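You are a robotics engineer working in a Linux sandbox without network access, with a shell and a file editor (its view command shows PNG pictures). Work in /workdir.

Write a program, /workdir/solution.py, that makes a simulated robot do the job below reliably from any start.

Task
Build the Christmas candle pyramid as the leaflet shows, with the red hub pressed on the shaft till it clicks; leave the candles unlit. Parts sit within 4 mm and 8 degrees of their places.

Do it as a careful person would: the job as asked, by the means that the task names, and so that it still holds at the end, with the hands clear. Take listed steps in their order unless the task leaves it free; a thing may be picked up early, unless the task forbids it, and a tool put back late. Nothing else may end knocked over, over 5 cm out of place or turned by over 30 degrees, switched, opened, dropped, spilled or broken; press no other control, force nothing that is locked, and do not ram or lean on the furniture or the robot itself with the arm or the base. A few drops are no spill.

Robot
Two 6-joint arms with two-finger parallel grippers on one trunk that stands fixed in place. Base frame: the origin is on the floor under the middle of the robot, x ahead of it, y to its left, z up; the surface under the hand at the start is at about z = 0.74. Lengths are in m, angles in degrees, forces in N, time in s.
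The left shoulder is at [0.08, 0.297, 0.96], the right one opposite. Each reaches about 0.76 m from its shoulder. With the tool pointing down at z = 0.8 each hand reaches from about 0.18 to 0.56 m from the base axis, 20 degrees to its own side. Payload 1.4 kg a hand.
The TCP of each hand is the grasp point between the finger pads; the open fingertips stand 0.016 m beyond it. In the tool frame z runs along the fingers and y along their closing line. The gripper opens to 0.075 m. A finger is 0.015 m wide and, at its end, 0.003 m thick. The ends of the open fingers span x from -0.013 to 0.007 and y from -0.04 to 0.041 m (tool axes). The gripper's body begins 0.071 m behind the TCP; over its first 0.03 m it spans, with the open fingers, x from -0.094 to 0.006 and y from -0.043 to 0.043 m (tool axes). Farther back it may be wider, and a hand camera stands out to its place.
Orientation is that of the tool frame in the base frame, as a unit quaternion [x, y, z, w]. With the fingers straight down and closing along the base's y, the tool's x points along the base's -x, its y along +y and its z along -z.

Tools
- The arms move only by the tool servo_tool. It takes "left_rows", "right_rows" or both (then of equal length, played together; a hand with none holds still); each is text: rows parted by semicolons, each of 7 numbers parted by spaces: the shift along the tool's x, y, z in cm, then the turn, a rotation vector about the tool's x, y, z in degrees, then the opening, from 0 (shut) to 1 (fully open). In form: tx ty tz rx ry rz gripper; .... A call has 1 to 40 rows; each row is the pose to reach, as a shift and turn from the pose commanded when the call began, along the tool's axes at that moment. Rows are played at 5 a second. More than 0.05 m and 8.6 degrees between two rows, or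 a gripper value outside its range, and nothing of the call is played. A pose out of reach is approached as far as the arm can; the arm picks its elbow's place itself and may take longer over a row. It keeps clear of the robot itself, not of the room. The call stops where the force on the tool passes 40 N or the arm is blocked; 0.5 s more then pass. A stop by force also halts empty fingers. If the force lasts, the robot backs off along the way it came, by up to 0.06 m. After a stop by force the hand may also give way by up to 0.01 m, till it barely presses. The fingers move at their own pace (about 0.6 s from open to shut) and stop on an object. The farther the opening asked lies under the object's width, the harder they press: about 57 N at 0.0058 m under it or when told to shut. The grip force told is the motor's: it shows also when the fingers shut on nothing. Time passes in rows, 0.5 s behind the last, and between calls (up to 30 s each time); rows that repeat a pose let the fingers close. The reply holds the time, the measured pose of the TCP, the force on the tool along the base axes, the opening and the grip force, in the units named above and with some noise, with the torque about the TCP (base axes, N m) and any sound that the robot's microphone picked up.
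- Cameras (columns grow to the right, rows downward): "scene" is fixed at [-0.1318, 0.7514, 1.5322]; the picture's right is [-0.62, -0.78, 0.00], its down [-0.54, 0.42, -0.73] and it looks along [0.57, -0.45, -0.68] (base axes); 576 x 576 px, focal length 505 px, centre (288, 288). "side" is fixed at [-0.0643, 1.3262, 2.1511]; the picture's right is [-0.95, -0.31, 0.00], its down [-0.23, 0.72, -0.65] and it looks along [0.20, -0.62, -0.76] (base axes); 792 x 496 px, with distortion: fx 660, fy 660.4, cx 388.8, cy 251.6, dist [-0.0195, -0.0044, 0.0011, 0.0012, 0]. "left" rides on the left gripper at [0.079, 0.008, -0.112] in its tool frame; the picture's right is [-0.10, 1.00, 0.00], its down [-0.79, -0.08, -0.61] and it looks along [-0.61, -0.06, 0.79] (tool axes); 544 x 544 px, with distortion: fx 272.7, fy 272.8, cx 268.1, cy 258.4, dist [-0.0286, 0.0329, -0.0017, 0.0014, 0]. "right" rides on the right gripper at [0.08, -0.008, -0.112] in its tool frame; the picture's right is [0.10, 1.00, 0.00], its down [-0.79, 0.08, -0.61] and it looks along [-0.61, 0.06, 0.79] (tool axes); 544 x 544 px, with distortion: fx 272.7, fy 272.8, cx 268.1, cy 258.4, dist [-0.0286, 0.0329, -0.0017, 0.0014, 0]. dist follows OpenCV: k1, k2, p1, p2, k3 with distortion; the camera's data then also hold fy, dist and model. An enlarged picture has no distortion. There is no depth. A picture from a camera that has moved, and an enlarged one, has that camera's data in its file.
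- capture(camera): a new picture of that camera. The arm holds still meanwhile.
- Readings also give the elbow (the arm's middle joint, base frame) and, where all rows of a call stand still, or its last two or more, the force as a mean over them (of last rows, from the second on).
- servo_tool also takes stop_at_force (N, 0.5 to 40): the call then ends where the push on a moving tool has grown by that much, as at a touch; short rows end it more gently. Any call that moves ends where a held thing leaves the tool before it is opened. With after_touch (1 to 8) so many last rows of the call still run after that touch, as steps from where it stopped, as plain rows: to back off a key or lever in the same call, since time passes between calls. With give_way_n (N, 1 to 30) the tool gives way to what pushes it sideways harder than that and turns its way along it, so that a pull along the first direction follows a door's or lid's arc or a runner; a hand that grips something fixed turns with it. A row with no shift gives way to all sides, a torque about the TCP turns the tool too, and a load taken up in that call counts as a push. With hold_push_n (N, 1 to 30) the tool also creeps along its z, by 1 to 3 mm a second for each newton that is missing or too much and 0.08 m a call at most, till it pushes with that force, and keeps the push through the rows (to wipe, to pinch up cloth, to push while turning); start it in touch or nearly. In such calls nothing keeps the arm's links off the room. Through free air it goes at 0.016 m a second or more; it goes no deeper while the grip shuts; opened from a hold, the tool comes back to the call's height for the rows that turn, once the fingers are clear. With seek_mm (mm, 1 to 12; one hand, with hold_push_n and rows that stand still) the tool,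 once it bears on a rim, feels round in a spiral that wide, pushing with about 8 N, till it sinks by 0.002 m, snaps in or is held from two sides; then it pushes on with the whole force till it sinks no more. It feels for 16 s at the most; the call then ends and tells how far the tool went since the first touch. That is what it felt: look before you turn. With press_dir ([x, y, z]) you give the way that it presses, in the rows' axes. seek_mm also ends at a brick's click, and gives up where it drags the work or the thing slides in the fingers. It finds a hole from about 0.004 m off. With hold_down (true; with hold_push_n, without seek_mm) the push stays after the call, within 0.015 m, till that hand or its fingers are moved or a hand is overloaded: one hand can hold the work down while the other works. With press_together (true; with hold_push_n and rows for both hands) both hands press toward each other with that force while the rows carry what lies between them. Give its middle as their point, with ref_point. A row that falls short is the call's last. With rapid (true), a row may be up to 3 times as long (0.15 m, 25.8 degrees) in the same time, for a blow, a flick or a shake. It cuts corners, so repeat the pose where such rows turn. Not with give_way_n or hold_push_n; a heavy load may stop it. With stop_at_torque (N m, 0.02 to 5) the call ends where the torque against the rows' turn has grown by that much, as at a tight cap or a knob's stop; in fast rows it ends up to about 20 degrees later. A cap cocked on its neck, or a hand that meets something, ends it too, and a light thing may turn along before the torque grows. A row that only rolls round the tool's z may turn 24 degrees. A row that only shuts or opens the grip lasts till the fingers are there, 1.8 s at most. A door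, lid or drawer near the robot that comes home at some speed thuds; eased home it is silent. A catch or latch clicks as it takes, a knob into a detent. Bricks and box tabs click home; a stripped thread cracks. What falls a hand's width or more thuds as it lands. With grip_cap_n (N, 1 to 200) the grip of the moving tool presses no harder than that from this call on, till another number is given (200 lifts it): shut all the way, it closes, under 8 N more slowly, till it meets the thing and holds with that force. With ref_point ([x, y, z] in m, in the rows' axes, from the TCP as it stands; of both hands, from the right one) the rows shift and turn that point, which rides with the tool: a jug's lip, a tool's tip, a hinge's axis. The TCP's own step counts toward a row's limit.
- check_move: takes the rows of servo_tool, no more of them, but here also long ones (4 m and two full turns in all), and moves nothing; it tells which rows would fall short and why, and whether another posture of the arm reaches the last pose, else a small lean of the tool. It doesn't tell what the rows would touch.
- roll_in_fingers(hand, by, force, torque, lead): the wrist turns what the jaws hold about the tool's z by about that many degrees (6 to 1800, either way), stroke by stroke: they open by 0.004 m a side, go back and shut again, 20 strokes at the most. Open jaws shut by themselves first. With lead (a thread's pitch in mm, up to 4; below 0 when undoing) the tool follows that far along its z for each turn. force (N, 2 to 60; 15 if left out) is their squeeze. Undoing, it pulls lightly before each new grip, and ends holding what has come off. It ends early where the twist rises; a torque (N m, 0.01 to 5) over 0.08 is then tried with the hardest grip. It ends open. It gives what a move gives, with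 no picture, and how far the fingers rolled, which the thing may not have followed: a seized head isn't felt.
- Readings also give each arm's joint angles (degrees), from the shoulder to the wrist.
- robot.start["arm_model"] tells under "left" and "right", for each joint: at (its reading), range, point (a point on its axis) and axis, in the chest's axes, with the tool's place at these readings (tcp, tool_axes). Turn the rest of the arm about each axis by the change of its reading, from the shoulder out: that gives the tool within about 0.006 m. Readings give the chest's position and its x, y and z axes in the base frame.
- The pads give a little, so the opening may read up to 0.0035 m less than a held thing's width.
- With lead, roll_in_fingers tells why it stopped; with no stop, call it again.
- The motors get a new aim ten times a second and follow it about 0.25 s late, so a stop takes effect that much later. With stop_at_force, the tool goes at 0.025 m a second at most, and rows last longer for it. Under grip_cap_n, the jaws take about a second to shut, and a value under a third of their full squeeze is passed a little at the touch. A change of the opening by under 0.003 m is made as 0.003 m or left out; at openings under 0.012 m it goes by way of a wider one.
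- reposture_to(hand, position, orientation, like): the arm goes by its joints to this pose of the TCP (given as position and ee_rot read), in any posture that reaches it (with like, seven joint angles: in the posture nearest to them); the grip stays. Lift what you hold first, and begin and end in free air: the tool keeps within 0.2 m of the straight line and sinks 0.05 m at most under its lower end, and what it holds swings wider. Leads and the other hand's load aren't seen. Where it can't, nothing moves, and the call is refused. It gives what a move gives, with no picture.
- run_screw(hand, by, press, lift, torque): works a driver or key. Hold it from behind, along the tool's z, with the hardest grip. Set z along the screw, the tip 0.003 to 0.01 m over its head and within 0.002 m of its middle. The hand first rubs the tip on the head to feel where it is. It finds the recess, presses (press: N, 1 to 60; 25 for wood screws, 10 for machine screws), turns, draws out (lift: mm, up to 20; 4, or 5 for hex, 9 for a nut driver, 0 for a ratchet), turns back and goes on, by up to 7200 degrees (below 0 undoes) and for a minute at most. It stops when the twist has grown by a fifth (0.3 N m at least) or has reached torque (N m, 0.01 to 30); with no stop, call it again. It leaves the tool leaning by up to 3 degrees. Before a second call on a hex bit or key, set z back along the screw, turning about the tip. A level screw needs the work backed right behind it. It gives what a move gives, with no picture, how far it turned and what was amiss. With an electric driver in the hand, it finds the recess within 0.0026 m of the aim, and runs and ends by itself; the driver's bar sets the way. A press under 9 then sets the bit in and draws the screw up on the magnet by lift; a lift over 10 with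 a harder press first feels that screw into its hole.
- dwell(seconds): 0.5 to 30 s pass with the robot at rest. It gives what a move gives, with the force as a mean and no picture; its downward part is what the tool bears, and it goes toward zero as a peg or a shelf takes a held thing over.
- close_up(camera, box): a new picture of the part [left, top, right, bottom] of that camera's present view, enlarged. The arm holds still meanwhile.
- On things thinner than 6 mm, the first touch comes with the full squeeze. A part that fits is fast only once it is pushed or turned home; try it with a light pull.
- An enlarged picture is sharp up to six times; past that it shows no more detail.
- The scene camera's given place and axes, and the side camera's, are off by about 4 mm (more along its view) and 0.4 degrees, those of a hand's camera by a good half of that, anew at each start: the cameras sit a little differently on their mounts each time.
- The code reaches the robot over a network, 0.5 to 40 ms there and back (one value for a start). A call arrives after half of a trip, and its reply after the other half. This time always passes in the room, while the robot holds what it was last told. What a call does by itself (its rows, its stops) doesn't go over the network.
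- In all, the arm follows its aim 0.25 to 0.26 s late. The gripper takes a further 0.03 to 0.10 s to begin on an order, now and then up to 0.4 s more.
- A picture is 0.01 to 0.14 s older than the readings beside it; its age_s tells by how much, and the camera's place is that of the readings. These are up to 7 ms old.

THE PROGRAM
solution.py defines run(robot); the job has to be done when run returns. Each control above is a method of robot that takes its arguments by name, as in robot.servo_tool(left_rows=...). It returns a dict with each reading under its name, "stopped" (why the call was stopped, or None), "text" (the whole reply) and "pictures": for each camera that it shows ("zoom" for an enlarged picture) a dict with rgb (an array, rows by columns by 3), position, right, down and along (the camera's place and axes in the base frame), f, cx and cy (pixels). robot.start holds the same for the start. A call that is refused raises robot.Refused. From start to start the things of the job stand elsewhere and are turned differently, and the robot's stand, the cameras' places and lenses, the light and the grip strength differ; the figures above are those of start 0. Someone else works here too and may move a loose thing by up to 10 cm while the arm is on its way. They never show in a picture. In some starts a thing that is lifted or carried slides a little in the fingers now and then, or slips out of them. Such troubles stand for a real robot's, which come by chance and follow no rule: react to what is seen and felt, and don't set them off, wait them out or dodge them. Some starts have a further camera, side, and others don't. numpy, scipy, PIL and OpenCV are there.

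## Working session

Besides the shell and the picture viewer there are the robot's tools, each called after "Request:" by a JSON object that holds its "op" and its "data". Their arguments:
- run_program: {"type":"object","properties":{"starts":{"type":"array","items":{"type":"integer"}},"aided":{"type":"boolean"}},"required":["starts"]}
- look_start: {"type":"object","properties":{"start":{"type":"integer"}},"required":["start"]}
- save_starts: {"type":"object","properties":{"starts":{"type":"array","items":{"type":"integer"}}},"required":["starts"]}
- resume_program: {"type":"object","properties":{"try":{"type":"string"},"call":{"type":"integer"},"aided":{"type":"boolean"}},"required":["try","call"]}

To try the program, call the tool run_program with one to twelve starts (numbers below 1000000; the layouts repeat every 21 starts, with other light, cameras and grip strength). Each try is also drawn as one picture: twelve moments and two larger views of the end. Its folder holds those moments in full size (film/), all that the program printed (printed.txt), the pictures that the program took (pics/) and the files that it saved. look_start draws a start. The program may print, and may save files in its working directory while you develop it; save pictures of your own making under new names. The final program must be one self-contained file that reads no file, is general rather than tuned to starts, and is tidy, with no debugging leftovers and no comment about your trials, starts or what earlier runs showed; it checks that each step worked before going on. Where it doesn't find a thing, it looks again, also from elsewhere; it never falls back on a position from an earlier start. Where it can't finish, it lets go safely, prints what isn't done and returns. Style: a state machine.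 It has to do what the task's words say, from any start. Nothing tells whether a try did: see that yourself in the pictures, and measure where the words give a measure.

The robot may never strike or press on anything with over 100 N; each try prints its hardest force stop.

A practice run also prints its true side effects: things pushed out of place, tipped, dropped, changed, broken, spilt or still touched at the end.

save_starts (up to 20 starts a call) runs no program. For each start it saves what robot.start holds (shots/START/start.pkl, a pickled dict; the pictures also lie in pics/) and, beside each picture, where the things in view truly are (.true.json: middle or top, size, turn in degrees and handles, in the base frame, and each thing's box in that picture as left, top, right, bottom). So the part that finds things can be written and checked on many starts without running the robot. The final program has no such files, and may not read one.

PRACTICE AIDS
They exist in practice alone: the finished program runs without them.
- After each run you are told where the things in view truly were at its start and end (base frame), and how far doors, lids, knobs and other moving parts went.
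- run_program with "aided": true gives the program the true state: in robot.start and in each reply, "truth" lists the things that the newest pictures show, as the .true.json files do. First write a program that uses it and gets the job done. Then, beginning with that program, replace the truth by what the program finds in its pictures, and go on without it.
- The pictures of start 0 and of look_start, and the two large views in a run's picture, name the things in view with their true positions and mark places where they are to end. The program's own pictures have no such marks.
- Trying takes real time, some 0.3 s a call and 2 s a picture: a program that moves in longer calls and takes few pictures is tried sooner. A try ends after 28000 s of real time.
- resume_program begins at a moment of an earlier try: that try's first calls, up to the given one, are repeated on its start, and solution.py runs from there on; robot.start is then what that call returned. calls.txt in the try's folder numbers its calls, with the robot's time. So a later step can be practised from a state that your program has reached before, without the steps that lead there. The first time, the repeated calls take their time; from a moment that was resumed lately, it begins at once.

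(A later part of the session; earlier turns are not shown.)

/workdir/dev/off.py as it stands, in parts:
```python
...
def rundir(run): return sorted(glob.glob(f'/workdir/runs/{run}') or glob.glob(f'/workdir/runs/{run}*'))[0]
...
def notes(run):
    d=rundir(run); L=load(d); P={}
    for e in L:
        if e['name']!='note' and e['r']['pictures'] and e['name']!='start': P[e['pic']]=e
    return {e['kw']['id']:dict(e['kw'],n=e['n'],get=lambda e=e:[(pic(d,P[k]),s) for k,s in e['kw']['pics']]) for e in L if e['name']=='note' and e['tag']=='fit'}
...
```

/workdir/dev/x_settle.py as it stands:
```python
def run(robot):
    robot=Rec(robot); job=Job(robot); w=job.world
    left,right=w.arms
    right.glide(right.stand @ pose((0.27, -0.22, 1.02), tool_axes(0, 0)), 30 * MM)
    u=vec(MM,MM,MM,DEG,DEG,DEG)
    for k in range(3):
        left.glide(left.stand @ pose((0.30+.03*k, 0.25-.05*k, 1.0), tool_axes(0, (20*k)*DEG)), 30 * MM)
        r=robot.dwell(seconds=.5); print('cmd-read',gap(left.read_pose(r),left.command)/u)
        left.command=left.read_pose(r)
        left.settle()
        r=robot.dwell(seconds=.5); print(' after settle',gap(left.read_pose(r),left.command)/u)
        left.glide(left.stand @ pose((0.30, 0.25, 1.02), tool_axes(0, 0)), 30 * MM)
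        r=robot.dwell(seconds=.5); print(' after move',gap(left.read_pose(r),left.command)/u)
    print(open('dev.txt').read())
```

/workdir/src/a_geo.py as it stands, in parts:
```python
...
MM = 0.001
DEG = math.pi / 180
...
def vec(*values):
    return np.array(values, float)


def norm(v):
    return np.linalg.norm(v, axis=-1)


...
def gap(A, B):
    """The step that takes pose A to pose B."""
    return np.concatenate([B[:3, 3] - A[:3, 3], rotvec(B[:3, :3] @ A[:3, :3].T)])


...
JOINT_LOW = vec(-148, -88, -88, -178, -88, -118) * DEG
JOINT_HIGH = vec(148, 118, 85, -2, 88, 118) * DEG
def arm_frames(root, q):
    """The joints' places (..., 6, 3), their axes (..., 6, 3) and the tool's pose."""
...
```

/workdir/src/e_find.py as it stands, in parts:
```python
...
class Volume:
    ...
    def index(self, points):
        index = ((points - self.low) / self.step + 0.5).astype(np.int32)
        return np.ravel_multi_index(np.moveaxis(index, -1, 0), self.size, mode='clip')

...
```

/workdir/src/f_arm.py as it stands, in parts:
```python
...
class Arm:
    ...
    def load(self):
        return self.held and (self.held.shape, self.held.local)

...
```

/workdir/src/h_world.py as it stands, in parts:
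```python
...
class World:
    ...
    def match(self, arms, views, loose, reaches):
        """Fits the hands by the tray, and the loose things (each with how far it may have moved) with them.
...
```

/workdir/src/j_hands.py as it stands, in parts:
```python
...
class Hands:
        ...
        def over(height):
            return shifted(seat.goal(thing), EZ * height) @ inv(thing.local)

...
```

```bash
cd /workdir; awk '/^== /{n=$4;s=$2} n==404 && s=="take"' runs/040_start129/dev.txt | cut -c1-150 | head -42; awk '/^== /{n=$4;s=$2} n==1061 && s=="take"' runs/040_start126/dev.txt | cut -c1-150 | head -30; sed -n '/^class Arm/,$p' src/f_arm.py | sed -n '/def angles/,$p'
```

```text
== take call 404 cpu 81
     look 102 tray 0.70/436 | l  -3.5   1.7   0.5  -0.0   0.2   0.3 m20
       tree      0.78/265  -0.5  -0.4   0.1   0.4   0.9  -0.0 | sd   0.4   0.4   1.0   0.6   0.6   2.5
      hover [ 6.91  3.06 -4.59] droop [0. 0. 0.] warp [ 1.23  1.07 -0.11]
     look 103 tray 0.72/421 | l  -0.4  -0.7  -0.2  -0.2   0.2   0.0 m2
       tree      0.71/267  -0.3  -0.1   0.4  -0.2  -0.0   0.0 | sd   0.3   0.3   0.8   0.4   0.4   2.5
   grasp miss [ 0.9  -6.71  6.  ] [-1.71  0.19  1.89]
      hover [ 7.65  5.73 -0.21] droop [ 0.  0. -0.] warp [1.35 1.09 0.09]
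     look 104 tray 0.67/434 | l  -0.3  -0.7   0.0  -0.1   0.1  -0.1 m3
       tree      0.70/259  -0.2  -0.2   0.2   0.0  -0.1  -0.0 | sd   0.3   0.3   0.7   0.4   0.4   2.6
   grasp near [ 2.7  -9.03  2.02] [-0.39 -1.3  -0.8 ]
      hover [ 5.13  2.26 -2.32] droop [ 2.5   2.29 -0.09] warp [1.31 1.41 0.03]
      hover [ 5.04  2.   -1.74] droop [ 2.5   2.5  -1.01] warp [1.31 1.41 0.03]
      hover [ 4.93  1.99 -1.85] droop [ 2.5   2.5  -1.71] warp [1.31 1.41 0.03]
     look 105 tray 0.67/426 | l  -0.3   0.5   0.1  -0.0   0.1   0.1 m3
       tree      0.78/274   0.1   0.1   0.1   0.0  -0.1  -0.0 | sd   0.2   0.3   0.6   0.3   0.3   2.6
   grasp near [ 1.48 -4.48  3.83] [-1.5  -2.4   0.99]
      hover [ 4.91  1.87 -0.9 ] droop [ 2.5   2.5  -2.45] warp [1.3  1.26 0.06]
      hover [ 5.25  2.04 -0.7 ] droop [ 2.5  2.5 -2.5] warp [1.3  1.26 0.06]
      hover [ 5.23  2.03 -0.7 ] droop [ 2.5  2.5 -2.5] warp [1.3  1.26 0.06]
     look 106 tray 0.66/429 | l  -0.2  -0.1   0.0  -0.1   0.1   0.0 m1
       tree      0.78/276  -0.0   0.1   0.0   0.0  -0.0  -0.0 | sd   0.2   0.3   0.5   0.3   0.3   2.7
   grasp near [ 2.07 -4.85  2.6 ] [-0.9  0.7  0.6]
      hover [5.63 2.9  0.42] droop [ 2.5  2.5 -2.5] warp [1.42 1.18 0.08]
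     look 107 tray 0.69/430 | l  -0.1  -0.2   0.1  -0.1   0.1  -0.0 m1
       tree      0.74/278  -0.0   0.1   0.0   0.0  -0.0  -0.0 | sd   0.2   0.3   0.5   0.3   0.3   2.7
   grasp near [ 2.57 -5.59  1.55] [-1.3  -0.2  -0.11]
      hover [5.52 2.88 0.46] droop [ 2.5   2.5  -2.33] warp [ 1.35  1.39 -0.02]
     look 108 tray 0.70/430 | l  -0.1  -0.2   0.1  -0.1   0.1   0.0 m1
       tree      0.71/278  -0.0  -0.0   0.1   0.0   0.0  -0.0 | sd   0.2   0.2   0.5   0.3   0.3   2.8
   grasp near [ 2.51 -5.6   1.62] [ 1.3   1.3  -0.49]
      hover [6.02 3.12 0.84] droop [ 2.5   2.5  -2.15] warp [1.36 1.51 0.08]
     look 109 tray 0.74/430 | l  -0.3  -0.6  -0.4  -0.1   0.1  -0.0 m5
       tree      0.72/274  -0.2  -0.1   0.1   0.0  -0.0  -0.0 | sd   0.2   0.2   0.4   0.3   0.2   2.8
   grasp near [ 2.57 -6.74  1.13] [ 0.81  2.9  -2.99]
      hover [5.31 3.09 0.09] droop [ 2.5   2.5  -1.82] warp [1.33 1.14 0.56]
     look 110 tray 0.66/427 | l   0.2   0.3   0.3   0.0  -0.0   0.0 m1
       tree      0.75/277   0.2   0.1   0.0  -0.0   0.0   0.0 | sd   0.2   0.2   0.4   0.2   0.2   2.9
   grasp near [ 2.26 -5.17  1.61] [-0.8 -1.3 -1.1]
      hover [5.72 3.3  0.53] droop [ 2.5   2.5  -1.78] warp [1.44 1.4  0.15]
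     look 111 tray 0.69/431 | l  -0.1  -0.2   0.1  -0.0   0.0  -0.0 m1
       tree      0.73/277  -0.0   0.0   0.0  -0.0  -0.0  -0.0 | sd   0.2   0.2   0.4   0.2   0.2   2.9
== take call 1061 cpu 289
     look 245 tray 0.79/194 | l  -0.9  -0.5  -0.3  -0.1   0.1  -0.0 m1
       paddle    0.82/265   0.2  -0.2  -0.4   0.1   0.2   0.0 | sd   0.6   0.7   1.0   0.8   0.5   0.4
      hover [-1.45 -0.53  0.01] droop [0. 0. 0.] warp [ 0.6  -0.45  0.72]
     look 246 tray 0.66/142 | l  -1.1  -0.1  -0.3  -0.1   0.1   0.0 m2
       paddle    0.53/279   0.4  -0.1  -0.1  -0.3  -0.1   0.5 | sd   0.5   0.6   0.9   0.6   0.4   0.3
     look 247 WIDE tray 0.68/142 | l  -1.0  -0.1  -0.4  -0.0   0.1   0.0 m2
       paddle    0.51/279   0.7  -0.0  -0.3  -0.7  -0.1   0.7 | sd   0.7   0.8   1.1   0.7   0.5   0.4
   grasp near [-0.24 -0.02 -0.26] [ 1.68 -0.    1.13]
      hover [-0.75 -2.85 -3.25] droop [-0.58 -0.21  0.  ] warp [ 0.45 -0.42  0.78]
      hover [-1.02 -2.76 -2.9 ] droop [-0.88 -1.36 -1.3 ] warp [ 0.45 -0.42  0.78]
      hover [-0.63 -2.9  -2.77] droop [-1.29 -2.46 -2.45] warp [ 0.45 -0.42  0.78]
     look 248 tray 0.55/91 | l  -0.4   0.8   0.2   0.1   0.0   0.0 m2
       paddle    0.58/225   0.1   0.2  -0.2  -0.1  -0.2  -0.5 | sd   0.5   0.5   0.7   0.5   0.3   0.3
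     look 249 WIDE tray 0.38/114 | l  -0.4   0.8   0.3   0.1   0.0   0.0 m2
       paddle    0.35/235  -5.0  13.7  -0.2  -0.1   0.7   1.2 | sd   0.8   1.1   1.4   1.1   0.6   0.6
   grasp miss [ 0.43 -4.08 -0.23] [0.53 2.   3.71]
      hover [-0.52 -3.7  -3.01] droop [-1.54 -2.5  -2.5 ] warp [ 0.78 -0.76  0.78]
      hover [-0.53 -3.44 -2.82] droop [-1.75 -2.5  -2.5 ] warp [ 0.78 -0.76  0.78]
      hover [-0.5  -3.4  -2.72] droop [-1.96 -2.5  -2.5 ] warp [ 0.78 -0.76  0.78]
     look 250 tray 0.55/91 | l  -0.3   0.2  -0.1   0.0   0.0   0.0 m1
       paddle    0.55/229  -0.0   0.4  -0.1   0.0  -0.1  -0.3 | sd   0.5   0.5   0.6   0.5   0.3   0.3
     look 251 WIDE tray 0.36/112 | l  -0.4   0.3  -0.0   0.0   0.0  -0.0 m1
       paddle    0.33/238  -4.9  14.3  -0.1  -0.2   0.7   0.9 | sd   0.8   1.1   1.3   1.1   0.6   0.7
   grasp miss [ 0.11 -3.96 -0.59] [-0.63  1.9   1.69]
      hover [ 0.27 -3.63 -2.81] droop [-2.16 -2.5  -2.5 ] warp [ 0.53 -0.52  0.95]
      hover [-0.14 -3.27 -3.1 ] droop [-2.05 -2.5  -2.5 ] warp [ 0.53 -0.52  0.95]
      hover [ 0.11 -3.55 -3.03] droop [-2.11 -2.5  -2.5 ] warp [ 0.53 -0.52  0.95]
     look 252 tray 0.54/90 | l  -0.2   0.2  -0.0   0.0   0.0   0.0 m1
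       paddle    0.57/230  -0.0   0.3  -0.0   0.0  -0.0  -0.1 | sd   0.4   0.5   0.6   0.5   0.2   0.3
    def angles(self, T):
        """The true joint angles for hand poses, and the room that is left to the joints' limits."""
        q, room = arm_angles(np.zeros(3), inv(self.footing()) @ T)
        told = q - self.state[OFFSET]
        return q, np.minimum(room, np.minimum(told - JOINT_LOW, JOINT_HIGH - told).min(-1))

    def pose_at(self, q):
        return self.footing() @ arm_frames(np.zeros(3), q)[2]

    def balls_at(self, q):
        return apply(self.footing(), link_balls(np.zeros(3), q))

    @property
    def q(self):
        return self.angles(self.hand.T)[0]

    def moved_to(self, reading):
        step = reading - self.reading
        self.reading, self.play = reading, np.clip(self.play + step / SLACK, -1, 1)
        keep = np.ones(len(self.state))
        keep[STRAY] = np.exp(-np.abs(step) / (4 * DEG) - norm(step) / (40 * DEG))
        keep[DRIFT] = math.exp(-norm(step) / (25 * DEG))
        self.state = self.state * keep
        self.covariance = self.covariance * np.outer(keep, keep) + np.diag((1 - keep ** 2) * ARM_DOUBT ** 2)
        self.hand.local = self.true_pose(self.state)

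    def take_in(self, reply):
        self.news.update(reply)
        self.moved_to(arm_angles(self.root - self.warp, self.read_pose(reply))[0])
        self.width = reply[self.side + '_gripper_width']
        self.force = self.stand[:3, :3] @ reply[self.side + '_contact_force']
        for finger, sign in zip(self.fingers, (1, -1)):
            finger.local = pose((0, sign * self.width / 2, 0))

    def doubt(self):
        """The covariance of the hand's pose. Under strain the arm bends by more than it reads."""
        self.expected = self.true_pose(self.state)
        self.slopes = np.column_stack([gap(self.expected, self.true_pose(self.state + step)) / 1e-5
                                       for step in np.eye(len(self.state)) * 1e-5])
        self.before = self.slopes @ self.covariance @ self.slopes.T + spread(0.15, 0.03) + spread(3, 0.6) * self.strain ** 2
        return self.before

    def forget(self):
        """The tray is loose, and a knock may have shifted it."""
        self.covariance[STAND, STAND] += spread((4, 4, 0), (0, 0, 0.6))

    def learn(self, covariance):
        """Takes in a fit that began with doubt() and has left the hand with this covariance."""
        gain = self.covariance @ self.slopes.T @ np.linalg.inv(self.before)
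        self.state = self.state + gain @ gap(self.expected, self.hand.local)
        self.covariance = self.covariance - gain @ (self.before - covariance) @ gain.T

    # ----- moving

    def send(self, readings):
        """Plays poses, given as the joint readings that they should bring, in calls of 40 rows."""
        poses = arm_frames(self.root - self.warp, np.array(readings))[2]
        for first in range(0, len(poses), 40):
            part = poses[first:first + 40]
            steps = inv(self.command) @ part
            rows = np.column_stack([steps[:, :3, 3] * 100, rotvec(steps[:, :3, :3]) / DEG, np.full(len(steps), self.grip)])
            text = ';'.join(' '.join('%.4f' % value for value in row) for row in rows)
            reply = self.robot.servo_tool(**{self.side + '_rows': text})
            self.command = part[-1]
            self.take_in(reply)
            self.clicks += any(sound in str(reply.get('heard')) for sound in ('snap', 'click'))
            if reply.get('heard'): log('   SOUND', reply['heard'])  # dev
            if reply['stopped'] or 'out of reach' in reply['text']:
                self.command = self.read_pose(reply)
                self.shyness += 6 * MM * ('other arm' in reply['text'])
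                raise Stopped(reply['stopped']) if reply['stopped'] else Short('the arm has fallen short')

    def settle(self):
        """Gives the arm a known aim: the pose that it reads."""
        reply = self.robot.dwell(seconds=0.5)
        position, orientation, like = (list(map(float, reply[self.side + name])) for name in ('_position', '_ee_rot', '_joint angles'))
        with contextlib.suppress(self.robot.Refused):
            after = self.robot.reposture_to(hand=self.side, position=position, orientation=orientation, like=like)
            log('   settle', self.side, gap(self.command, self.read_pose(reply)) / vec(MM, MM, MM, DEG, DEG, DEG), gap(self.read_pose(reply), self.read_pose(after)) / vec(MM, MM, MM, DEG, DEG, DEG), after['time_s'] - reply['time_s'], after['stopped'])
            self.command = self.read_pose(reply)
            self.take_in(after)

    def aim(self):
        return arm_angles(self.root - self.warp, self.command)[0]

    def lead(self, q, force):
        """How far the joints have to be told beyond a posture for the hand to push with a force there."""
        points, axes, T = arm_frames(np.zeros(3), q)
        return (axes * np.cross(T[:3, 3] - points, self.footing()[:3, :3].T @ force)).sum(1) / STIFFNESS

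    def follow(self, waypoints, speeds, force=np.zeros(3)):
        """Goes through true joint angles, each at its speed in metres a row, leading the friction."""
        readings, last, play = [self.aim()], self.q, self.play
        for q, speed in zip(waypoints, np.broadcast_to(speeds, len(waypoints))):
            play = np.clip(play + (q - last) / SLACK, -1, 1)
            self.due = q - self.errors(q, play, self.state)
            goal = self.due + FRICTION_LAG * play + self.lead(q, force)
            start, last = readings[-1], q
            for count in range(1, 400):
                stretch = start + (goal - start) * np.linspace(0, 1, count + 1)[:, None]
                poses = arm_frames(self.root, stretch)[2]
                steps = inv(poses[:-1]) @ poses[1:]
                if max(norm(steps[:, :3, 3]).max() / speed, norm(rotvec(steps[:, :3, :3])).max() / (7.5 * DEG)) <= 1:
                    break
            readings += list(stretch[1:])
        self.send(readings[1:])

    def shortfall(self):
        """By its own readings, how far the hand has stopped from where it was last sent."""
        now, due = self.pose_at(np.array([self.reading, self.due]))
        return due[:3, 3] - now[:3, 3]

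    def reach(self, poses):
        """Joint angles for poses that lie no nearer to the joints' limits than is safe, or than the present one."""
        q, room = self.angles(np.array(poses))
        if room.min() < min(-0.03, self.angles(self.hand.T)[1] - 0.01):
            raise NoWay('out of reach')
        return q

    def line(self, T):
        """Joint angles along the straight way to a pose."""
        step = gap(self.hand.T, T)
        count = 1 + int(max(norm(step[:3]) / (20 * MM), norm(step[3:]) / (7 * DEG)))
        return self.reach([nudged(self.hand.T, step * (k + 1) / count) for k in range(count)])

    def glide(self, T, speed):
        self.follow(self.line(T), speed)

    def creep(self, poses, push=0.0):
        """Goes slowly through poses that lie close together, allowing for the droop, and pushes down."""
        self.follow(self.reach(shifted(np.array(poses), self.droop)), 4 * MM, -EZ * push)

    def hover(self, T):
        """Creeps to a pose in free air and learns how far the soft joints let the hand droop there."""
        for _ in range(3):
            self.creep(self.pose_at(self.line(T)))
            miss = self.shortfall() - self.droop
            log('      hover', miss * 1000, 'droop', self.droop * 1000, 'warp', self.warp * 1000)
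            self.droop = np.clip(self.droop + 0.4 * miss, -2.5 * MM, 2.5 * MM)
            if not 1.6 * MM < norm(miss * (1, 1, 0.6)) < 6 * MM:
                break

        self.grip = float(np.clip(opening / FULL_OPENING, 0, 1))
        self.send([self.aim()] * 2)

    # ----- pictures

    def snap(self, spot=None, radius=None):
        """A picture from the hand, or an enlarged one of what lies within radius of a spot."""
        if spot is None:
            picture = self.robot.capture(camera=self.side)['pictures'][self.side]
        else:
            whole = View(self.lens, self.camera)
            pixel, depth = whole.pixels(spot)
            half = int(np.clip(radius * whole.focal[0] / depth, whole.size[0] / 12 + 1, whole.size.min() / 2 - 1))
            left, top = (int(v) for v in np.clip(whole.distorted(pixel) - half, 0, whole.size - 2 * half))
            box = [left, top, left + 2 * half, top + 2 * half]
            picture = self.robot.close_up(camera=self.side, box=box)['pictures']['zoom']
        seen = camera_pose(picture) @ inv(self.mount)
        self.warp = (seen - self.read_pose(self.news))[:3, 3]
        self.moved_to(arm_angles(self.root, seen)[0])
        return View(picture, self.camera, self.gain)
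```

```bash
cd /workdir/dev; export OMP_NUM_THREADS=1 OPENBLAS_NUM_THREADS=1; sed -n '1,21p' ../src/f_arm.py; cat > t14.py <<'E'
from off import *
import sys
for arg in sys.argv[1:]:
    run,*ids=arg.split(':'); N=notes(run); L=load(rundir(run))
    for i in map(int,ids):
        n=N[i]; k=['left','right'].index(n['sides'][0]); d=n['before']['arms'][k]
        e=[e for e in L if e['name']=='servo_tool' and e['n']<=n['n']][-1]
        print(run,i,n['sides'][0],'cmd',d['cmd']/DEG,'cmd-read',(d['cmd']-d['read'])/DEG,'tcp',e['r'][n['sides'][0]+'_position'])
        print('   ',e['r']['text'][:300].replace('\n',' | '))
print(JOINT_LOW/DEG,JOINT_HIGH/DEG)
E
python3 t14.py 040_start129:106:110:80 040_start126:250:252; grep -n "look\|== " ../runs/040_start129/dev.txt | grep -A4 "take call 291" | cut -c1-60
```

```text
# ---------------------------------------------------------------------------------------------
# An arm. Its readings are off by some millimetres and degrees, so a Kalman filter learns from
# the hand camera where it stands, and each joint's offset, sag and play.
# ---------------------------------------------------------------------------------------------

FULL_OPENING = 75 * MM
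KIT_GUESS = vec(0.53, 0.11, 0.749)
STAND, OFFSET, SAG, PLAY, STRAY, DRIFT = (slice(a, b) for a, b in
                                          ((0, 6), (6, 12), (12, 18), (18, 24), (24, 30), (30, 33)))
ARM_DOUBT = np.concatenate([vec(20, 20, 6) * MM, vec(0.6, 0.8, 2.5) * DEG, vec(0.5, 1.5, 1.5, 2.5, 2.5, 2.5) * DEG,
                            vec(0, 0.15, 0.2, 0.8, 1.0, 0.5) * DEG, vec(0.07, 0.02, 0.02, 0.04, 0.06, 0.06) * DEG,
                            vec(0.06, 0.05, 0.08, 0.12, 0.15, 0.15) * DEG, vec(0.6, 0.6, 0.6) * MM])
SLACK = vec(0.13, 0.1, 0.1, 0.1, 0.1, 0.1) * DEG
STIFFNESS = vec(120, 120, 120, 11, 11, 11)
FRICTION_LAG = vec(0.03, 0.03, 0.1, 0.25, 0.18, 0.18) * DEG
LINK_RADII = vec(42, 45, 48, 42, 40, 40, 40, 46, 41) * MM
LINK_MARGINS = vec(9, 9, 15, 24, 24, 22, 15, 8, 8) * MM


040_start129 106 left cmd [ 53.14  40.79  14.02 -50.7  -28.61  93.19] cmd-read [-0.48  2.24 -3.12  1.18 -0.44 -1.02] tcp [0.3677, 0.5209, 0.7982]
    time_s: 476.6 | left_position: [0.3677, 0.5209, 0.7982] | left_ee_rot: [0.934, -0.261, 0.217, 0.115] | left_contact_force: [-0.9, 0.7, 0.6] | left_mean force: [-0.1, 0.68, 1.01] | left_wrist_torque: [-0.02, 0.03, 0.03] | left_gripper_width: 0.0396 | left_grip_force: 0.0 | left_joint angles: [-53.7, 38.4, 0.0, 107.6
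040_start129 110 left cmd [ 53.23  40.61  14.23 -51.11 -28.63  93.05] cmd-read [-0.38  2.19 -3.44  1.59 -0.48 -1.18] tcp [0.3676, 0.5205, 0.7971]
    time_s: 480.0 | left_position: [0.3676, 0.5205, 0.7971] | left_ee_rot: [0.933, -0.262, 0.218, 0.112] | left_contact_force: [-0.8, -1.3, -1.1] | left_wrist_torque: [0.06, 0.03, 0.0] | left_gripper_width: 0.0396 | left_grip_force: 0.0 | left_joint angles: [-53.7, 38.2, 0.0, 108.1, 37.2, 61.8, 94.1] | left_elbow: [0.1
040_start129 80 left cmd [ 17.77  40.35   9.66 -44.01  28.65 -92.02] cmd-read [ 0.26  0.99 -1.38 -0.71  0.45 -1.4 ] tcp [0.3734, 0.521, 0.8149]
    time_s: 377.3 | left_position: [0.3734, 0.521, 0.8149] | left_ee_rot: [0.589, 0.768, 0.095, -0.232] | left_contact_force: [-1.7, -0.9, 0.0] | left_wrist_torque: [-0.03, 0.04, -0.04] | left_gripper_width: 0.0332 | left_grip_force: 0.1 | left_joint angles: [-17.4, 39.3, 0.0, 101.2, 46.6, 118.2, -90.5] | left_elbow: [
040_start126 250 left cmd [ 32.26  38.75  30.98 -94.51  33.76 -40.57] cmd-read [-0.1  -0.04  0.4   1.64 -1.62  0.51] tcp [0.3207, 0.6079, 0.7696]
    time_s: 1237.7 | left_position: [0.3207, 0.6079, 0.7696] | left_ee_rot: [0.0, 0.929, 0.369, 0.001] | left_contact_force: [-0.6, 1.9, 1.7] | left_wrist_torque: [0.02, -0.02, -0.02] | left_gripper_width: 0.0195 | left_grip_force: 0.0 | left_joint angles: [-32.5, 38.9, 0.0, 120.7, -6.5, 125.3, -41.2] | left_elbow: [0.
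040_start126 252 left cmd [ 32.24  38.77  31.13 -95.    33.62 -40.91] cmd-read [-0.12  0.1  -0.    2.05 -1.68  0.66] tcp [0.3205, 0.6079, 0.7696]
    time_s: 1240.2 | left_position: [0.3205, 0.6079, 0.7696] | left_ee_rot: [0.003, 0.929, 0.371, 0.003] | left_contact_force: [-1.1, 1.0, 2.5] | left_wrist_torque: [0.03, -0.02, 0.05] | left_gripper_width: 0.0195 | left_grip_force: 0.0 | left_joint angles: [-32.5, 38.8, 0.0, 121.2, -7.4, 125.2, -41.6] | left_elbow: [0
[-148.  -88.  -88. -178.  -88. -118.] [148. 118.  85.  -2.  88. 118.]
350:== take call 291 cpu 68
351:     look 71 tray 0.75/241 | l  -2.2  -0.4   1.9   0.1  
354:     look 72 tray 0.77/221 | l  -0.6   0.4   0.9   0.1  
356:     look 73 WIDE tray 0.77/221 | l  -0.6   0.3   0.9   
360:     look 74 tray 0.77/231 | l  -1.0   0.7   0.1   0.0  
```

```bash
cd /workdir/dev; export OMP_NUM_THREADS=1 OPENBLAS_NUM_THREADS=1; cat > t15.py <<'E'
# command minus reading at each look, per arm
from off import *
import sys
run,side,a,b=sys.argv[1:5]; N=notes(run); k=['left','right'].index(side); last=None
for i,n in N.items():
    if int(a)<=n['n']<=int(b) and side in n['sides']:
        d=n['before']['arms'][k]; C,R=(arm_frames(np.zeros(3),d[x])[2] for x in ('cmd','read')); g=gap(R,C)/vec(MM,MM,MM,DEG,DEG,DEG)
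        if last is None or n['n']-last>int(sys.argv[5]): print(i,n['n'],g,'at',R[:3,3],'F',d['force']); last=n['n']
E
python3 t15.py 040_start129 left 60 640 14 | cut -c1-150; python3 - <<'E'
from off import *
L=load(rundir('040_start129'))
import re,collections
c=collections.Counter()
for e in L:
    if e['name']!='note' and 'text' in e['r']:
        for l in e['r']['text'].split('\n'):
            if not re.match(r'(left|right|time_s|chest)[_ :]',l): c[re.sub(r'[-\d.]+','#',l)[:150]]+=1
for k,v in c.most_common(14): print(v,k)
E
```

```text
18 60 [ 0.99 -2.24  0.34 -0.19 -0.36 -0.4 ] at [ 0.44 -0.01 -0.08] F [-4.01 -0.8   1.06]
22 77 [ 0.79 -2.14  0.44 -0.19 -0.35 -0.37] at [ 0.44 -0.01 -0.08] F [-4.01 -0.8   1.06]
26 94 [ 0.2   0.68 -0.55  0.07  0.48  0.4 ] at [ 0.45  0.14 -0.12] F [-4.21 -1.09  0.24]
43 161 [ 2.21 -0.83  0.9   0.02 -0.01 -0.33] at [ 0.47 -0.08 -0.12] F [-5.4   1.31  0.54]
51 203 [ 1.74  2.08  0.52  0.07 -0.46 -1.58] at [ 0.48 -0.09 -0.11] F [ 7.11 -3.51 -1.93]
55 220 [ 1.46  1.73 -1.31 -0.14 -0.55 -1.33] at [ 0.47 -0.08 -0.13] F [ 2.5  -2.2  -0.18]
58 235 [-5.41  3.57 -1.1  -0.11 -0.56 -1.56] at [ 0.32 -0.34 -0.13] F [-0.82 -0.8   1.59]
63 254 [-3.96  4.28 -0.33 -0.31 -0.69 -1.27] at [ 0.33 -0.33 -0.16] F [ 1.4  -1.8  -0.09]
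66 270 [ 2.3   0.55 -2.62 -0.72  0.15 -0.97] at [ 0.51 -0.05 -0.12] F [-0.61 -1.1   1.3 ]
70 291 [ 1.49  0.96  0.94 -0.35 -0.23 -1.48] at [ 0.5  -0.03 -0.12] F [ 4.51  1.1  -1.28]
75 307 [ 7.46  4.47 -4.19 -0.3  -0.37 -1.02] at [ 0.31  0.22 -0.14] F [-3.81 -0.4   1.08]
79 322 [ 7.7   5.24 -1.18  0.42 -0.32 -1.01] at [ 0.31  0.22 -0.14] F [-1.7  -0.9  -0.01]
83 337 [ 7.55  5.85 -1.32  0.14 -0.3  -1.31] at [ 0.31  0.22 -0.14] F [ 2.4   0.4  -0.89]
86 352 [ 1.26  2.21 -0.39 -0.5  -0.04 -1.11] at [ 0.38 -0.   -0.01] F [ 0.71  0.4  -2.3 ]
91 367 [ 3.52  6.52  0.35  0.08 -0.01 -0.97] at [0.28 0.08 0.01] F [-1.89  0.3  -2.31]
98 390 [ 2.98 -1.32 -2.02 -0.4  -0.58 -1.6 ] at [ 0.49 -0.06 -0.04] F [-7.49 -1.49 -1.74]
102 407 [ 9.37  4.28 -3.73 -0.54 -0.01 -0.93] at [ 0.29  0.23 -0.14] F [-1.01  0.2   1.2 ]
106 424 [ 7.9   3.77 -2.67 -0.15 -0.51 -1.35] at [ 0.31  0.22 -0.16] F [-0.9  0.7  0.6]
111 439 [ 8.39  5.05 -0.73 -0.09 -0.58 -1.41] at [ 0.31  0.22 -0.16] F [ 1.51  1.3  -1.59]
116 456 [ 6.53  4.77 -1.91 -0.63 -0.4  -0.73] at [0.34 0.18 0.01] F [-2.8  -1.8  -1.11]
126 488 [ 7.41  6.11 -2.76 -0.07 -0.39 -0.86] at [ 0.28  0.2  -0.16] F [0.28 0.4  3.5 ]
130 505 [ 7.08  5.92 -3.22 -0.28  0.18 -1.32] at [ 0.3   0.21 -0.17] F [ 1.51  1.3  -1.79]
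134 523 [ 7.1   5.84 -2.15 -0.23  0.08 -1.42] at [ 0.3   0.21 -0.17] F [ 0.5 -0.2 -0.1]
137 538 [ 1.82 -0.74 -2.   -0.07  0.   -1.83] at [ 0.5  -0.05 -0.13] F [-1.2  0.8  1. ]
141 555 [-5.01  2.79 -9.32  0.05  1.63 -1.05] at [ 0.5  -0.05 -0.16] F [-1.82  0.09  3.99]
144 572 [-1.03  2.02  0.05 -0.33 -0.07 -1.43] at [ 0.42 -0.21 -0.1 ] F [ 2.3  -1.4  -0.39]
147 587 [ 2.48  0.66  0.34 -0.07 -0.42 -0.91] at [ 0.55 -0.03 -0.07] F [ 5.5   0.   -0.27]
150 602 [ 0.59  0.19 -1.03  0.    0.28 -1.27] at [ 0.53 -0.02 -0.06] F [ 7.4  -0.1   0.54]
154 622 [-0.26  0.76 -2.07  0.09 -0.09 -0.83] at [ 0.56 -0.13 -0.06] F [-8.79  2.9  -2.14]
158 639 [-4.37  1.02 -5.83  0.03  1.   -1.13] at [ 0.55 -0.13 -0.09] F [-0.52  0.29  4.7 ]
514 # times; it has an f, cx and cy of its own
431 taken
1 heard: snap
```

```bash
cd /workdir/dev; export OMP_NUM_THREADS=1 OPENBLAS_NUM_THREADS=1; python3 - <<'E'
from off import *
run='040_start129'; N=notes(run); L=load(rundir(run))
for i,n in N.items():
    if 130<=n['n']<=225:
        d=n['before']['arms'][0]; print(i,n['n'],n['sides'],'cmd',d['cmd']/DEG,'diff',(d['cmd']-d['read'])/DEG)
print(L[0]['r']['arm_model']['left'] if 'arm_model' in L[0]['r'] else list(L[0]['r']))
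E
awk '/^== /{n=$4} n>=140 && n<=200' ../runs/040_start129/dev.txt | grep -v 'look\|^       ' | cut -c1-150 | head -40; grep -n "JOINT_LOW" ../src/a_geo.py
```

```text
36 132 ['right'] cmd [ 21.76 -12.36  15.29  -3.81  -1.95 -22.81] diff [-0.17 -0.23  0.01  0.29  0.29 -0.33]
37 136 ['right'] cmd [ 21.76 -12.36  15.29  -3.81  -1.95 -22.81] diff [-0.17 -0.23  0.01  0.29  0.29 -0.33]
38 142 ['right'] cmd [ 21.76 -12.36  15.29  -3.81  -1.95 -22.81] diff [-0.17 -0.23  0.01  0.29  0.29 -0.33]
39 145 ['right'] cmd [ 21.76 -12.36  15.29  -3.81  -1.95 -22.81] diff [-0.17 -0.23  0.01  0.29  0.29 -0.33]
40 148 ['right'] cmd [ 21.76 -12.36  15.29  -3.81  -1.95 -22.81] diff [-0.17 -0.23  0.01  0.29  0.29 -0.33]
41 151 ['right'] cmd [ 21.76 -12.36  15.29  -3.81  -1.95 -22.81] diff [-0.17 -0.23  0.01  0.29  0.29 -0.33]
42 154 ['right'] cmd [ 21.76 -12.36  15.29  -3.81  -1.95 -22.81] diff [-0.17 -0.23  0.01  0.29  0.29 -0.33]
43 161 ['left', 'right'] cmd [ -18.89   48.81  -20.18  -27.17   14.17 -113.06] diff [-0.01  0.39 -0.91  0.44  0.03 -0.33]
44 166 ['left', 'right'] cmd [ -18.81   46.12  -12.29  -35.58   14.35 -119.52] diff [ 0.29 -0.75  1.07 -1.21 -0.1  -1.65]
45 175 ['left', 'right'] cmd [ -18.95   45.15  -17.13  -29.17   14.45 -117.85] diff [ 0.22 -1.16  1.76 -1.54 -0.03 -1.33]
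46 178 ['right'] cmd [ -18.95   45.15  -17.13  -29.17   14.45 -117.85] diff [ 0.22 -1.16  1.76 -1.54 -0.03 -1.33]
47 181 ['right'] cmd [ -18.95   45.15  -17.13  -29.17   14.45 -117.85] diff [ 0.22 -1.16  1.76 -1.54 -0.03 -1.33]
48 185 ['right'] cmd [ 21.7  -12.28  15.19  -3.99  -2.03 -22.21] diff [ 1.96  1.04 -0.19 -0.43 -0.77 -2.71]
49 190 ['right'] cmd [ 21.7  -12.28  15.19  -3.99  -2.03 -22.21] diff [ 1.96  1.04 -0.19 -0.43 -0.77 -2.71]
50 196 ['right'] cmd [ 21.7  -12.28  15.19  -3.99  -2.03 -22.21] diff [ 1.96  1.04 -0.19 -0.43 -0.77 -2.71]
51 203 ['left', 'right'] cmd [ -20.37   52.35  -26.81  -23.38   15.31 -102.85] diff [ 0.24 -1.06  1.9  -1.75  0.31 -1.88]
52 208 ['left', 'right'] cmd [ -20.47   52.48  -24.33  -25.87   15.67 -102.98] diff [ 0.25 -0.89  2.01 -2.06  0.38 -1.84]
53 212 ['left', 'right'] cmd [ -20.37   52.75  -24.62  -25.73   15.64 -103.02] diff [ 0.24 -0.55  1.55 -1.68  0.33 -1.73]
54 216 ['left', 'right'] cmd [ -20.16   52.96  -24.95  -25.57   15.73 -102.96] diff [ 0.27 -0.83  2.13 -2.08  0.4  -1.7 ]
55 220 ['left', 'right'] cmd [ -20.12   53.36  -23.57  -27.29   15.77 -102.64] diff [ 0.24 -0.97  2.13 -2.17  0.14 -1.63]
56 224 ['left', 'right'] cmd [ -19.99   53.7   -22.54  -28.31   14.72 -103.81] diff [ 0.25 -0.52  2.05 -2.06 -0.83 -1.67]
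{'at': [9.92, 5.07, 0.0, 101.79, 73.56, 89.7, 9.71], 'range': [[-148.0, 173.0], [-88.0, 118.0], [0.0, 0.0], [2.0, 175.0], [-88.0, 88.0], [2.0, 178.0], [-118.0, 118.0]], 'point': [[0.06, 0.3, -0.0409], [0.0797, 0.2965, 0.0], [0.0797, 0.2965, 0.0], [0.1027, 0.2925, 0.263], [0.3508, 0.2491, 0.2493], [0.3892, 0.2424, 0.175], [0.35, 0.2491, 0.14]], 'axis': [[0.0, 0.0, -1.0], [0.1723, 0.985, 0.0], [0.0, 0.0, 0.0], [0.1723, 0.985, 0.0], [0.1723, 0.985, 0.0], [0.985, -0.1723, -0.0074], [0.0082, 0.0038, 1.0]], 'slides': [False, False, False, False, False, False, False], 'tcp': [0.3049, 0.2488, 0.0094], 'tool_axes': [[-1.0, 0.0038, 0.0082], [0.0037, 1.0, -0.0038], [-0.0082, -0.0038, -1.0]]}
== plan call 142 cpu 53
   facing 5.5 5.1 yaw -52
   facing 6.3 5.1 yaw -52
   facing 5.8 5.3 yaw 83
   facing 6.2 5.8 yaw -49
   route snowman 4.7 [] turn 0 0.0s
== put call 154 cpu 55
   put left lean 14 [-35.71  -0.95  22.39] 4.7
   eyes 2 [array([-0.2 , -0.14, -0.97]), array([ 0.59,  0.62, -0.51])] 0.277598310026524
   facing 8.4 7.9 yaw -174
   at [  3.26   0.07 -15.09] [ 0.57 -1.81 -6.29] short [ 2.04 -1.72  0.45] [-5.4   1.31  0.54]
      hover [1.81 1.21 1.67] droop [0. 0. 0.] warp [0.21 1.84 0.16]
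      hover [0.58 0.94 1.02] droop [0.72 0.48 0.67] warp [0.21 1.84 0.16]
   at [ 2.59  2.91 -3.74] [-0.   -0.19 -1.12] short [1.02 1.88 1.3 ] [-3.18  1.81 -1.43]
      hover [-0.79  2.09 -2.47] droop [0.95 0.86 1.07] warp [0.5  1.39 0.55]
      hover [-0.69  1.71 -2.33] droop [0.64 1.7  0.08] warp [0.5  1.39 0.55]
!! trouble NoWay('out of reach') 
== recover call 168 cpu 56
   regain 0.79 [-0.36  0.11 -0.72  0.25  0.16  0.1 ]
== plan call 175 cpu 58
   facing 8.1 5.1 yaw -178
   facing 10.6 5.9 yaw -178
   route snowman 5.3 [] turn 15 0.1s
== steer call 181 cpu 58
   stroke turntable turntable right lean 75 at [ -3.34  -1.93 137.2 ] 15 [0. 0. 0.] share 1.00 3.2
      hover [-0.51 -0.44 -2.6 ] droop [0. 0. 0.] warp [ 1.3   0.24 -1.15]
      hover [ 0.28 -0.25  0.53] droop [-0.2  -0.17 -1.04] warp [ 1.3   0.24 -1.15]
   grasp miss [-0.5  -0.49  0.95] [-2.33 -3.58  0.78]
   width 6.8 8.0
   lag [-0.21 -0.12  0.  ] [-1.29  0.51 -0.62]
   lag [-0.21 -0.12  0.  ] [-1.29  0.51 -0.62]
   lag [-0.21 -0.12  0.  ] [-1.29  0.51 -0.62]
   steered 14.785332748686473 [ 0.75  0.76 -0.  ] [-1.29  0.51 -0.62]
   moved [0.06 0.63 0.34] [-0.17  0.18 14.75]
== plan call 196 cpu 59
   route snowman 7.4 [] turn 0 0.0s
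== put call 196 cpu 59
   put left lean 15 [-34.09  -9.22  22.27] 7.4
   eyes 2 [array([-0.16, -0.16, -0.97]), array([ 0.72,  0.44, -0.54])] 0.34486389594525696
   facing 13.3 6.7 yaw -164
141:JOINT_LOW = vec(-148, -88, -88, -178, -88, -118) * DEG
180:    room = np.minimum(q - JOINT_LOW, JOINT_HIGH - q).min(-1)
```

```bash
cd /workdir/dev; export OMP_NUM_THREADS=1 OPENBLAS_NUM_THREADS=1; cat > t16.py <<'E'
# persistent offsets between command and reading; commands beyond the limits
from off import *
import sys
for d in sorted(sum((glob.glob(f'/workdir/runs/{r}_*') for r in sys.argv[1:]),[])):
    N=notes(os.path.basename(d)); out=[]
    for k,side in enumerate(('left','right')):
        rows=[];over=[];seen=None
        for i,n in N.items():
            a=n['before']['arms'][k]
            if seen is not None and np.abs(a['cmd']-seen).max()<5*DEG and (np.maximum(JOINT_LOW-a['cmd'],a['cmd']-JOINT_HIGH).max()<0): continue
            seen=a['cmd']; C,R=(arm_frames(np.zeros(3),a[x])[2] for x in ('cmd','read')); rows.append([n['n'],*gap(R,C)/vec(MM,MM,MM,DEG,DEG,DEG)])
            o=np.maximum(JOINT_LOW-a['cmd'],a['cmd']-JOINT_HIGH)
            if o.max()>0: over.append((n['n'],int(o.argmax())+1,round(float(o.max()/DEG),1)))
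        r=np.array(rows); m=np.array([np.median(r[j:j+9,1:],0) for j in range(len(r)-8)]); w=np.maximum(norm(m[:,3:]),norm(m[:,:3])/4); j=w.argmax()
        if w[j]>.8 or over: out.append(f'{side} worst at {r[j,0]:.0f} {m[j]} span {r[:-8][w>.8,0][[0,-1]] if (w>.8).any() else ""} over {over[:4]}')
    print(d[-12:],*out,sep='\n   ')
E
timeout 550 python3 t16.py 039 040 | cut -c1-200
```

```text
039_start105
039_start106
039_start112
039_start113
039_start114
   left worst at 771 [-0.86  1.06 -1.68  0.18  0.19 -0.05] span  over [(966, 4, 7.3)]
039_start115
039_start117
039_start118
039_start121
039_start122
039_start124
039_start125
040_start126
040_start127
040_start128
   left worst at 382 [-0.95 -1.61 -2.56 -0.22  0.46  0.14] span  over [(1726, 4, 0.1)]
040_start129
   left worst at 456 [ 6.53  5.24 -2.39 -0.26 -0.14 -1.12] span [  98. 1680.] over [(166, 6, 1.5)]
040_start130
040_start131
   right worst at 417 [ 1.42 -0.06  3.2   0.12 -0.   -0.36] span [413. 417.] over []
040_start132
040_start137
040_start140
040_start141
040_start143
040_start144
```

```bash
cd /workdir; for x in 127:929 143:892 143:913 144:1072 140:867 140:909; do r=${x%:*}; c=${x#*:}; echo "# $x"; awk -v c=$c '/^== /{n=$4;s=$2} n==c' runs/040_start$r/dev.txt | grep -v 'hover\|^== \(plan\|choose\|verify\)' | cut -c1-120 | sed 's/ | sd.*//; s/\(look [0-9]*\( WIDE\)\?\) tray.*/\1/' | tr '\n' '~' | sed 's/~       / /g' | tr '~' '\n' | tail -9; done
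```

```text
# 127:929
   route paddle 9.9 [('left', 18, array([37.,  0., 25.])), ('right', 120, array([ 1.,  0., 20.])), ('left', 45, array([3
== hand_over call 929 cpu 291
     look 215 paddle    0.90/144   0.0  -0.4  -0.1   1.0   0.1  -0.4
   twin [4.2  2.55]
     look 216 paddle    0.76/46    0.5  -0.5  -0.4   0.4   0.9  -0.4
     look 217 paddle    0.00/0     0.0   0.0   0.0   0.0   0.0   0.0
     look 218 WIDE paddle    0.00/0     0.0   0.0   0.0   0.0   0.0   0.0
!! trouble Lost('the paddle is not where it was') 
# 143:892
     look 207 paddle    0.95/146  -0.3  -0.3   0.5   0.5   0.1  -0.1
   twin [4.84 4.6 ]
     look 208 paddle    0.90/122   0.4  -0.6   2.7  -0.3  -0.6  -0.3
     look 209 paddle    0.74/130  -0.2  -0.1  -0.2  -0.1   0.1  -0.0
   grasp miss [ 0.31  0.16 -0.02] [-2.62 -1.92  1.85]
   width 8.9 10.3
     look 210 paddle    0.58/157  -0.1  -0.4   0.3  -0.1   0.3   0.6
     look 211 WIDE paddle    0.60/154  -1.4  -0.2   2.3   0.1   0.6   0.6
!! trouble Lost('the paddle is not where it was') 
# 143:913
   route paddle 12.0 [('right', 105, array([ 7.,  0., 12.])), ('left', 15, array([36.,  0., 19.]))] turn 0 0.7s
== hand_over call 913 cpu 208
     look 213 paddle    0.55/161  -0.8  -0.1   1.2   0.4   0.5  -1.4
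     look 214 WIDE paddle    0.52/135  -6.1  -0.2  14.1  -0.8  -0.3  -1.2
!! trouble Lost('the paddle is not where it was') 
# 144:1072
     look 242 paddle    0.96/132  -0.1  -0.2  -0.0   0.8   0.2  -0.3
   twin [4.44 2.62]
     look 243 paddle    0.82/128   0.6   0.6   0.8  -0.4  -0.3  -0.0
     look 244 paddle    0.88/113  -0.1  -0.1   0.0   0.2   0.0  -0.2
   grasp miss [ 0.75 -0.95  0.25] [-2.82 -2.3   1.36]
   width 9.1 10.3
     look 245 paddle    0.52/106  -0.3   0.2   0.3   0.4   0.3   0.7
     look 246 WIDE paddle    0.46/104  -1.1   0.6   1.7   3.1   2.0   1.7
!! trouble Lost('the paddle is not where it was') 
# 140:867
   route paddle 3.4 [('left', 41, array([101.,  -4.,  22.])), ('right', 75, array([ 4.,  0., 24.])), ('left', 45, array(
== take call 867 cpu 174
     look 203 paddle    0.34/290   1.0   0.8   0.0  -0.3  -0.0   0.7
     look 204 WIDE paddle    0.38/294  -2.3  14.0  -0.2  -0.6  -0.2  10.2
!! trouble Lost('the paddle is not where it was') 
# 140:909
   grasp near [-1.7   1.35 -0.05] [1.38 1.9  0.64]
     look 221 paddle    0.52/327  -0.0   0.2   0.0   0.2   0.0   0.2
     look 222 WIDE paddle    0.57/327  -0.3   0.2   0.6   0.8   0.1   0.3
   grasp miss [ 0.91 -0.44  0.88] [-4.37 -1.54  3.71]
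   width 9.799999999999999 12.5
   lifted [ 2.07  0.53 -3.46]
     look 223 paddle    0.10/295   0.2   1.2   2.6  -0.5  -4.0  -0.7
     look 224 WIDE paddle    0.29/263  11.7   6.7   5.7  -6.3   3.0   0.2
!! trouble Lost('the paddle is not where it was') 
```

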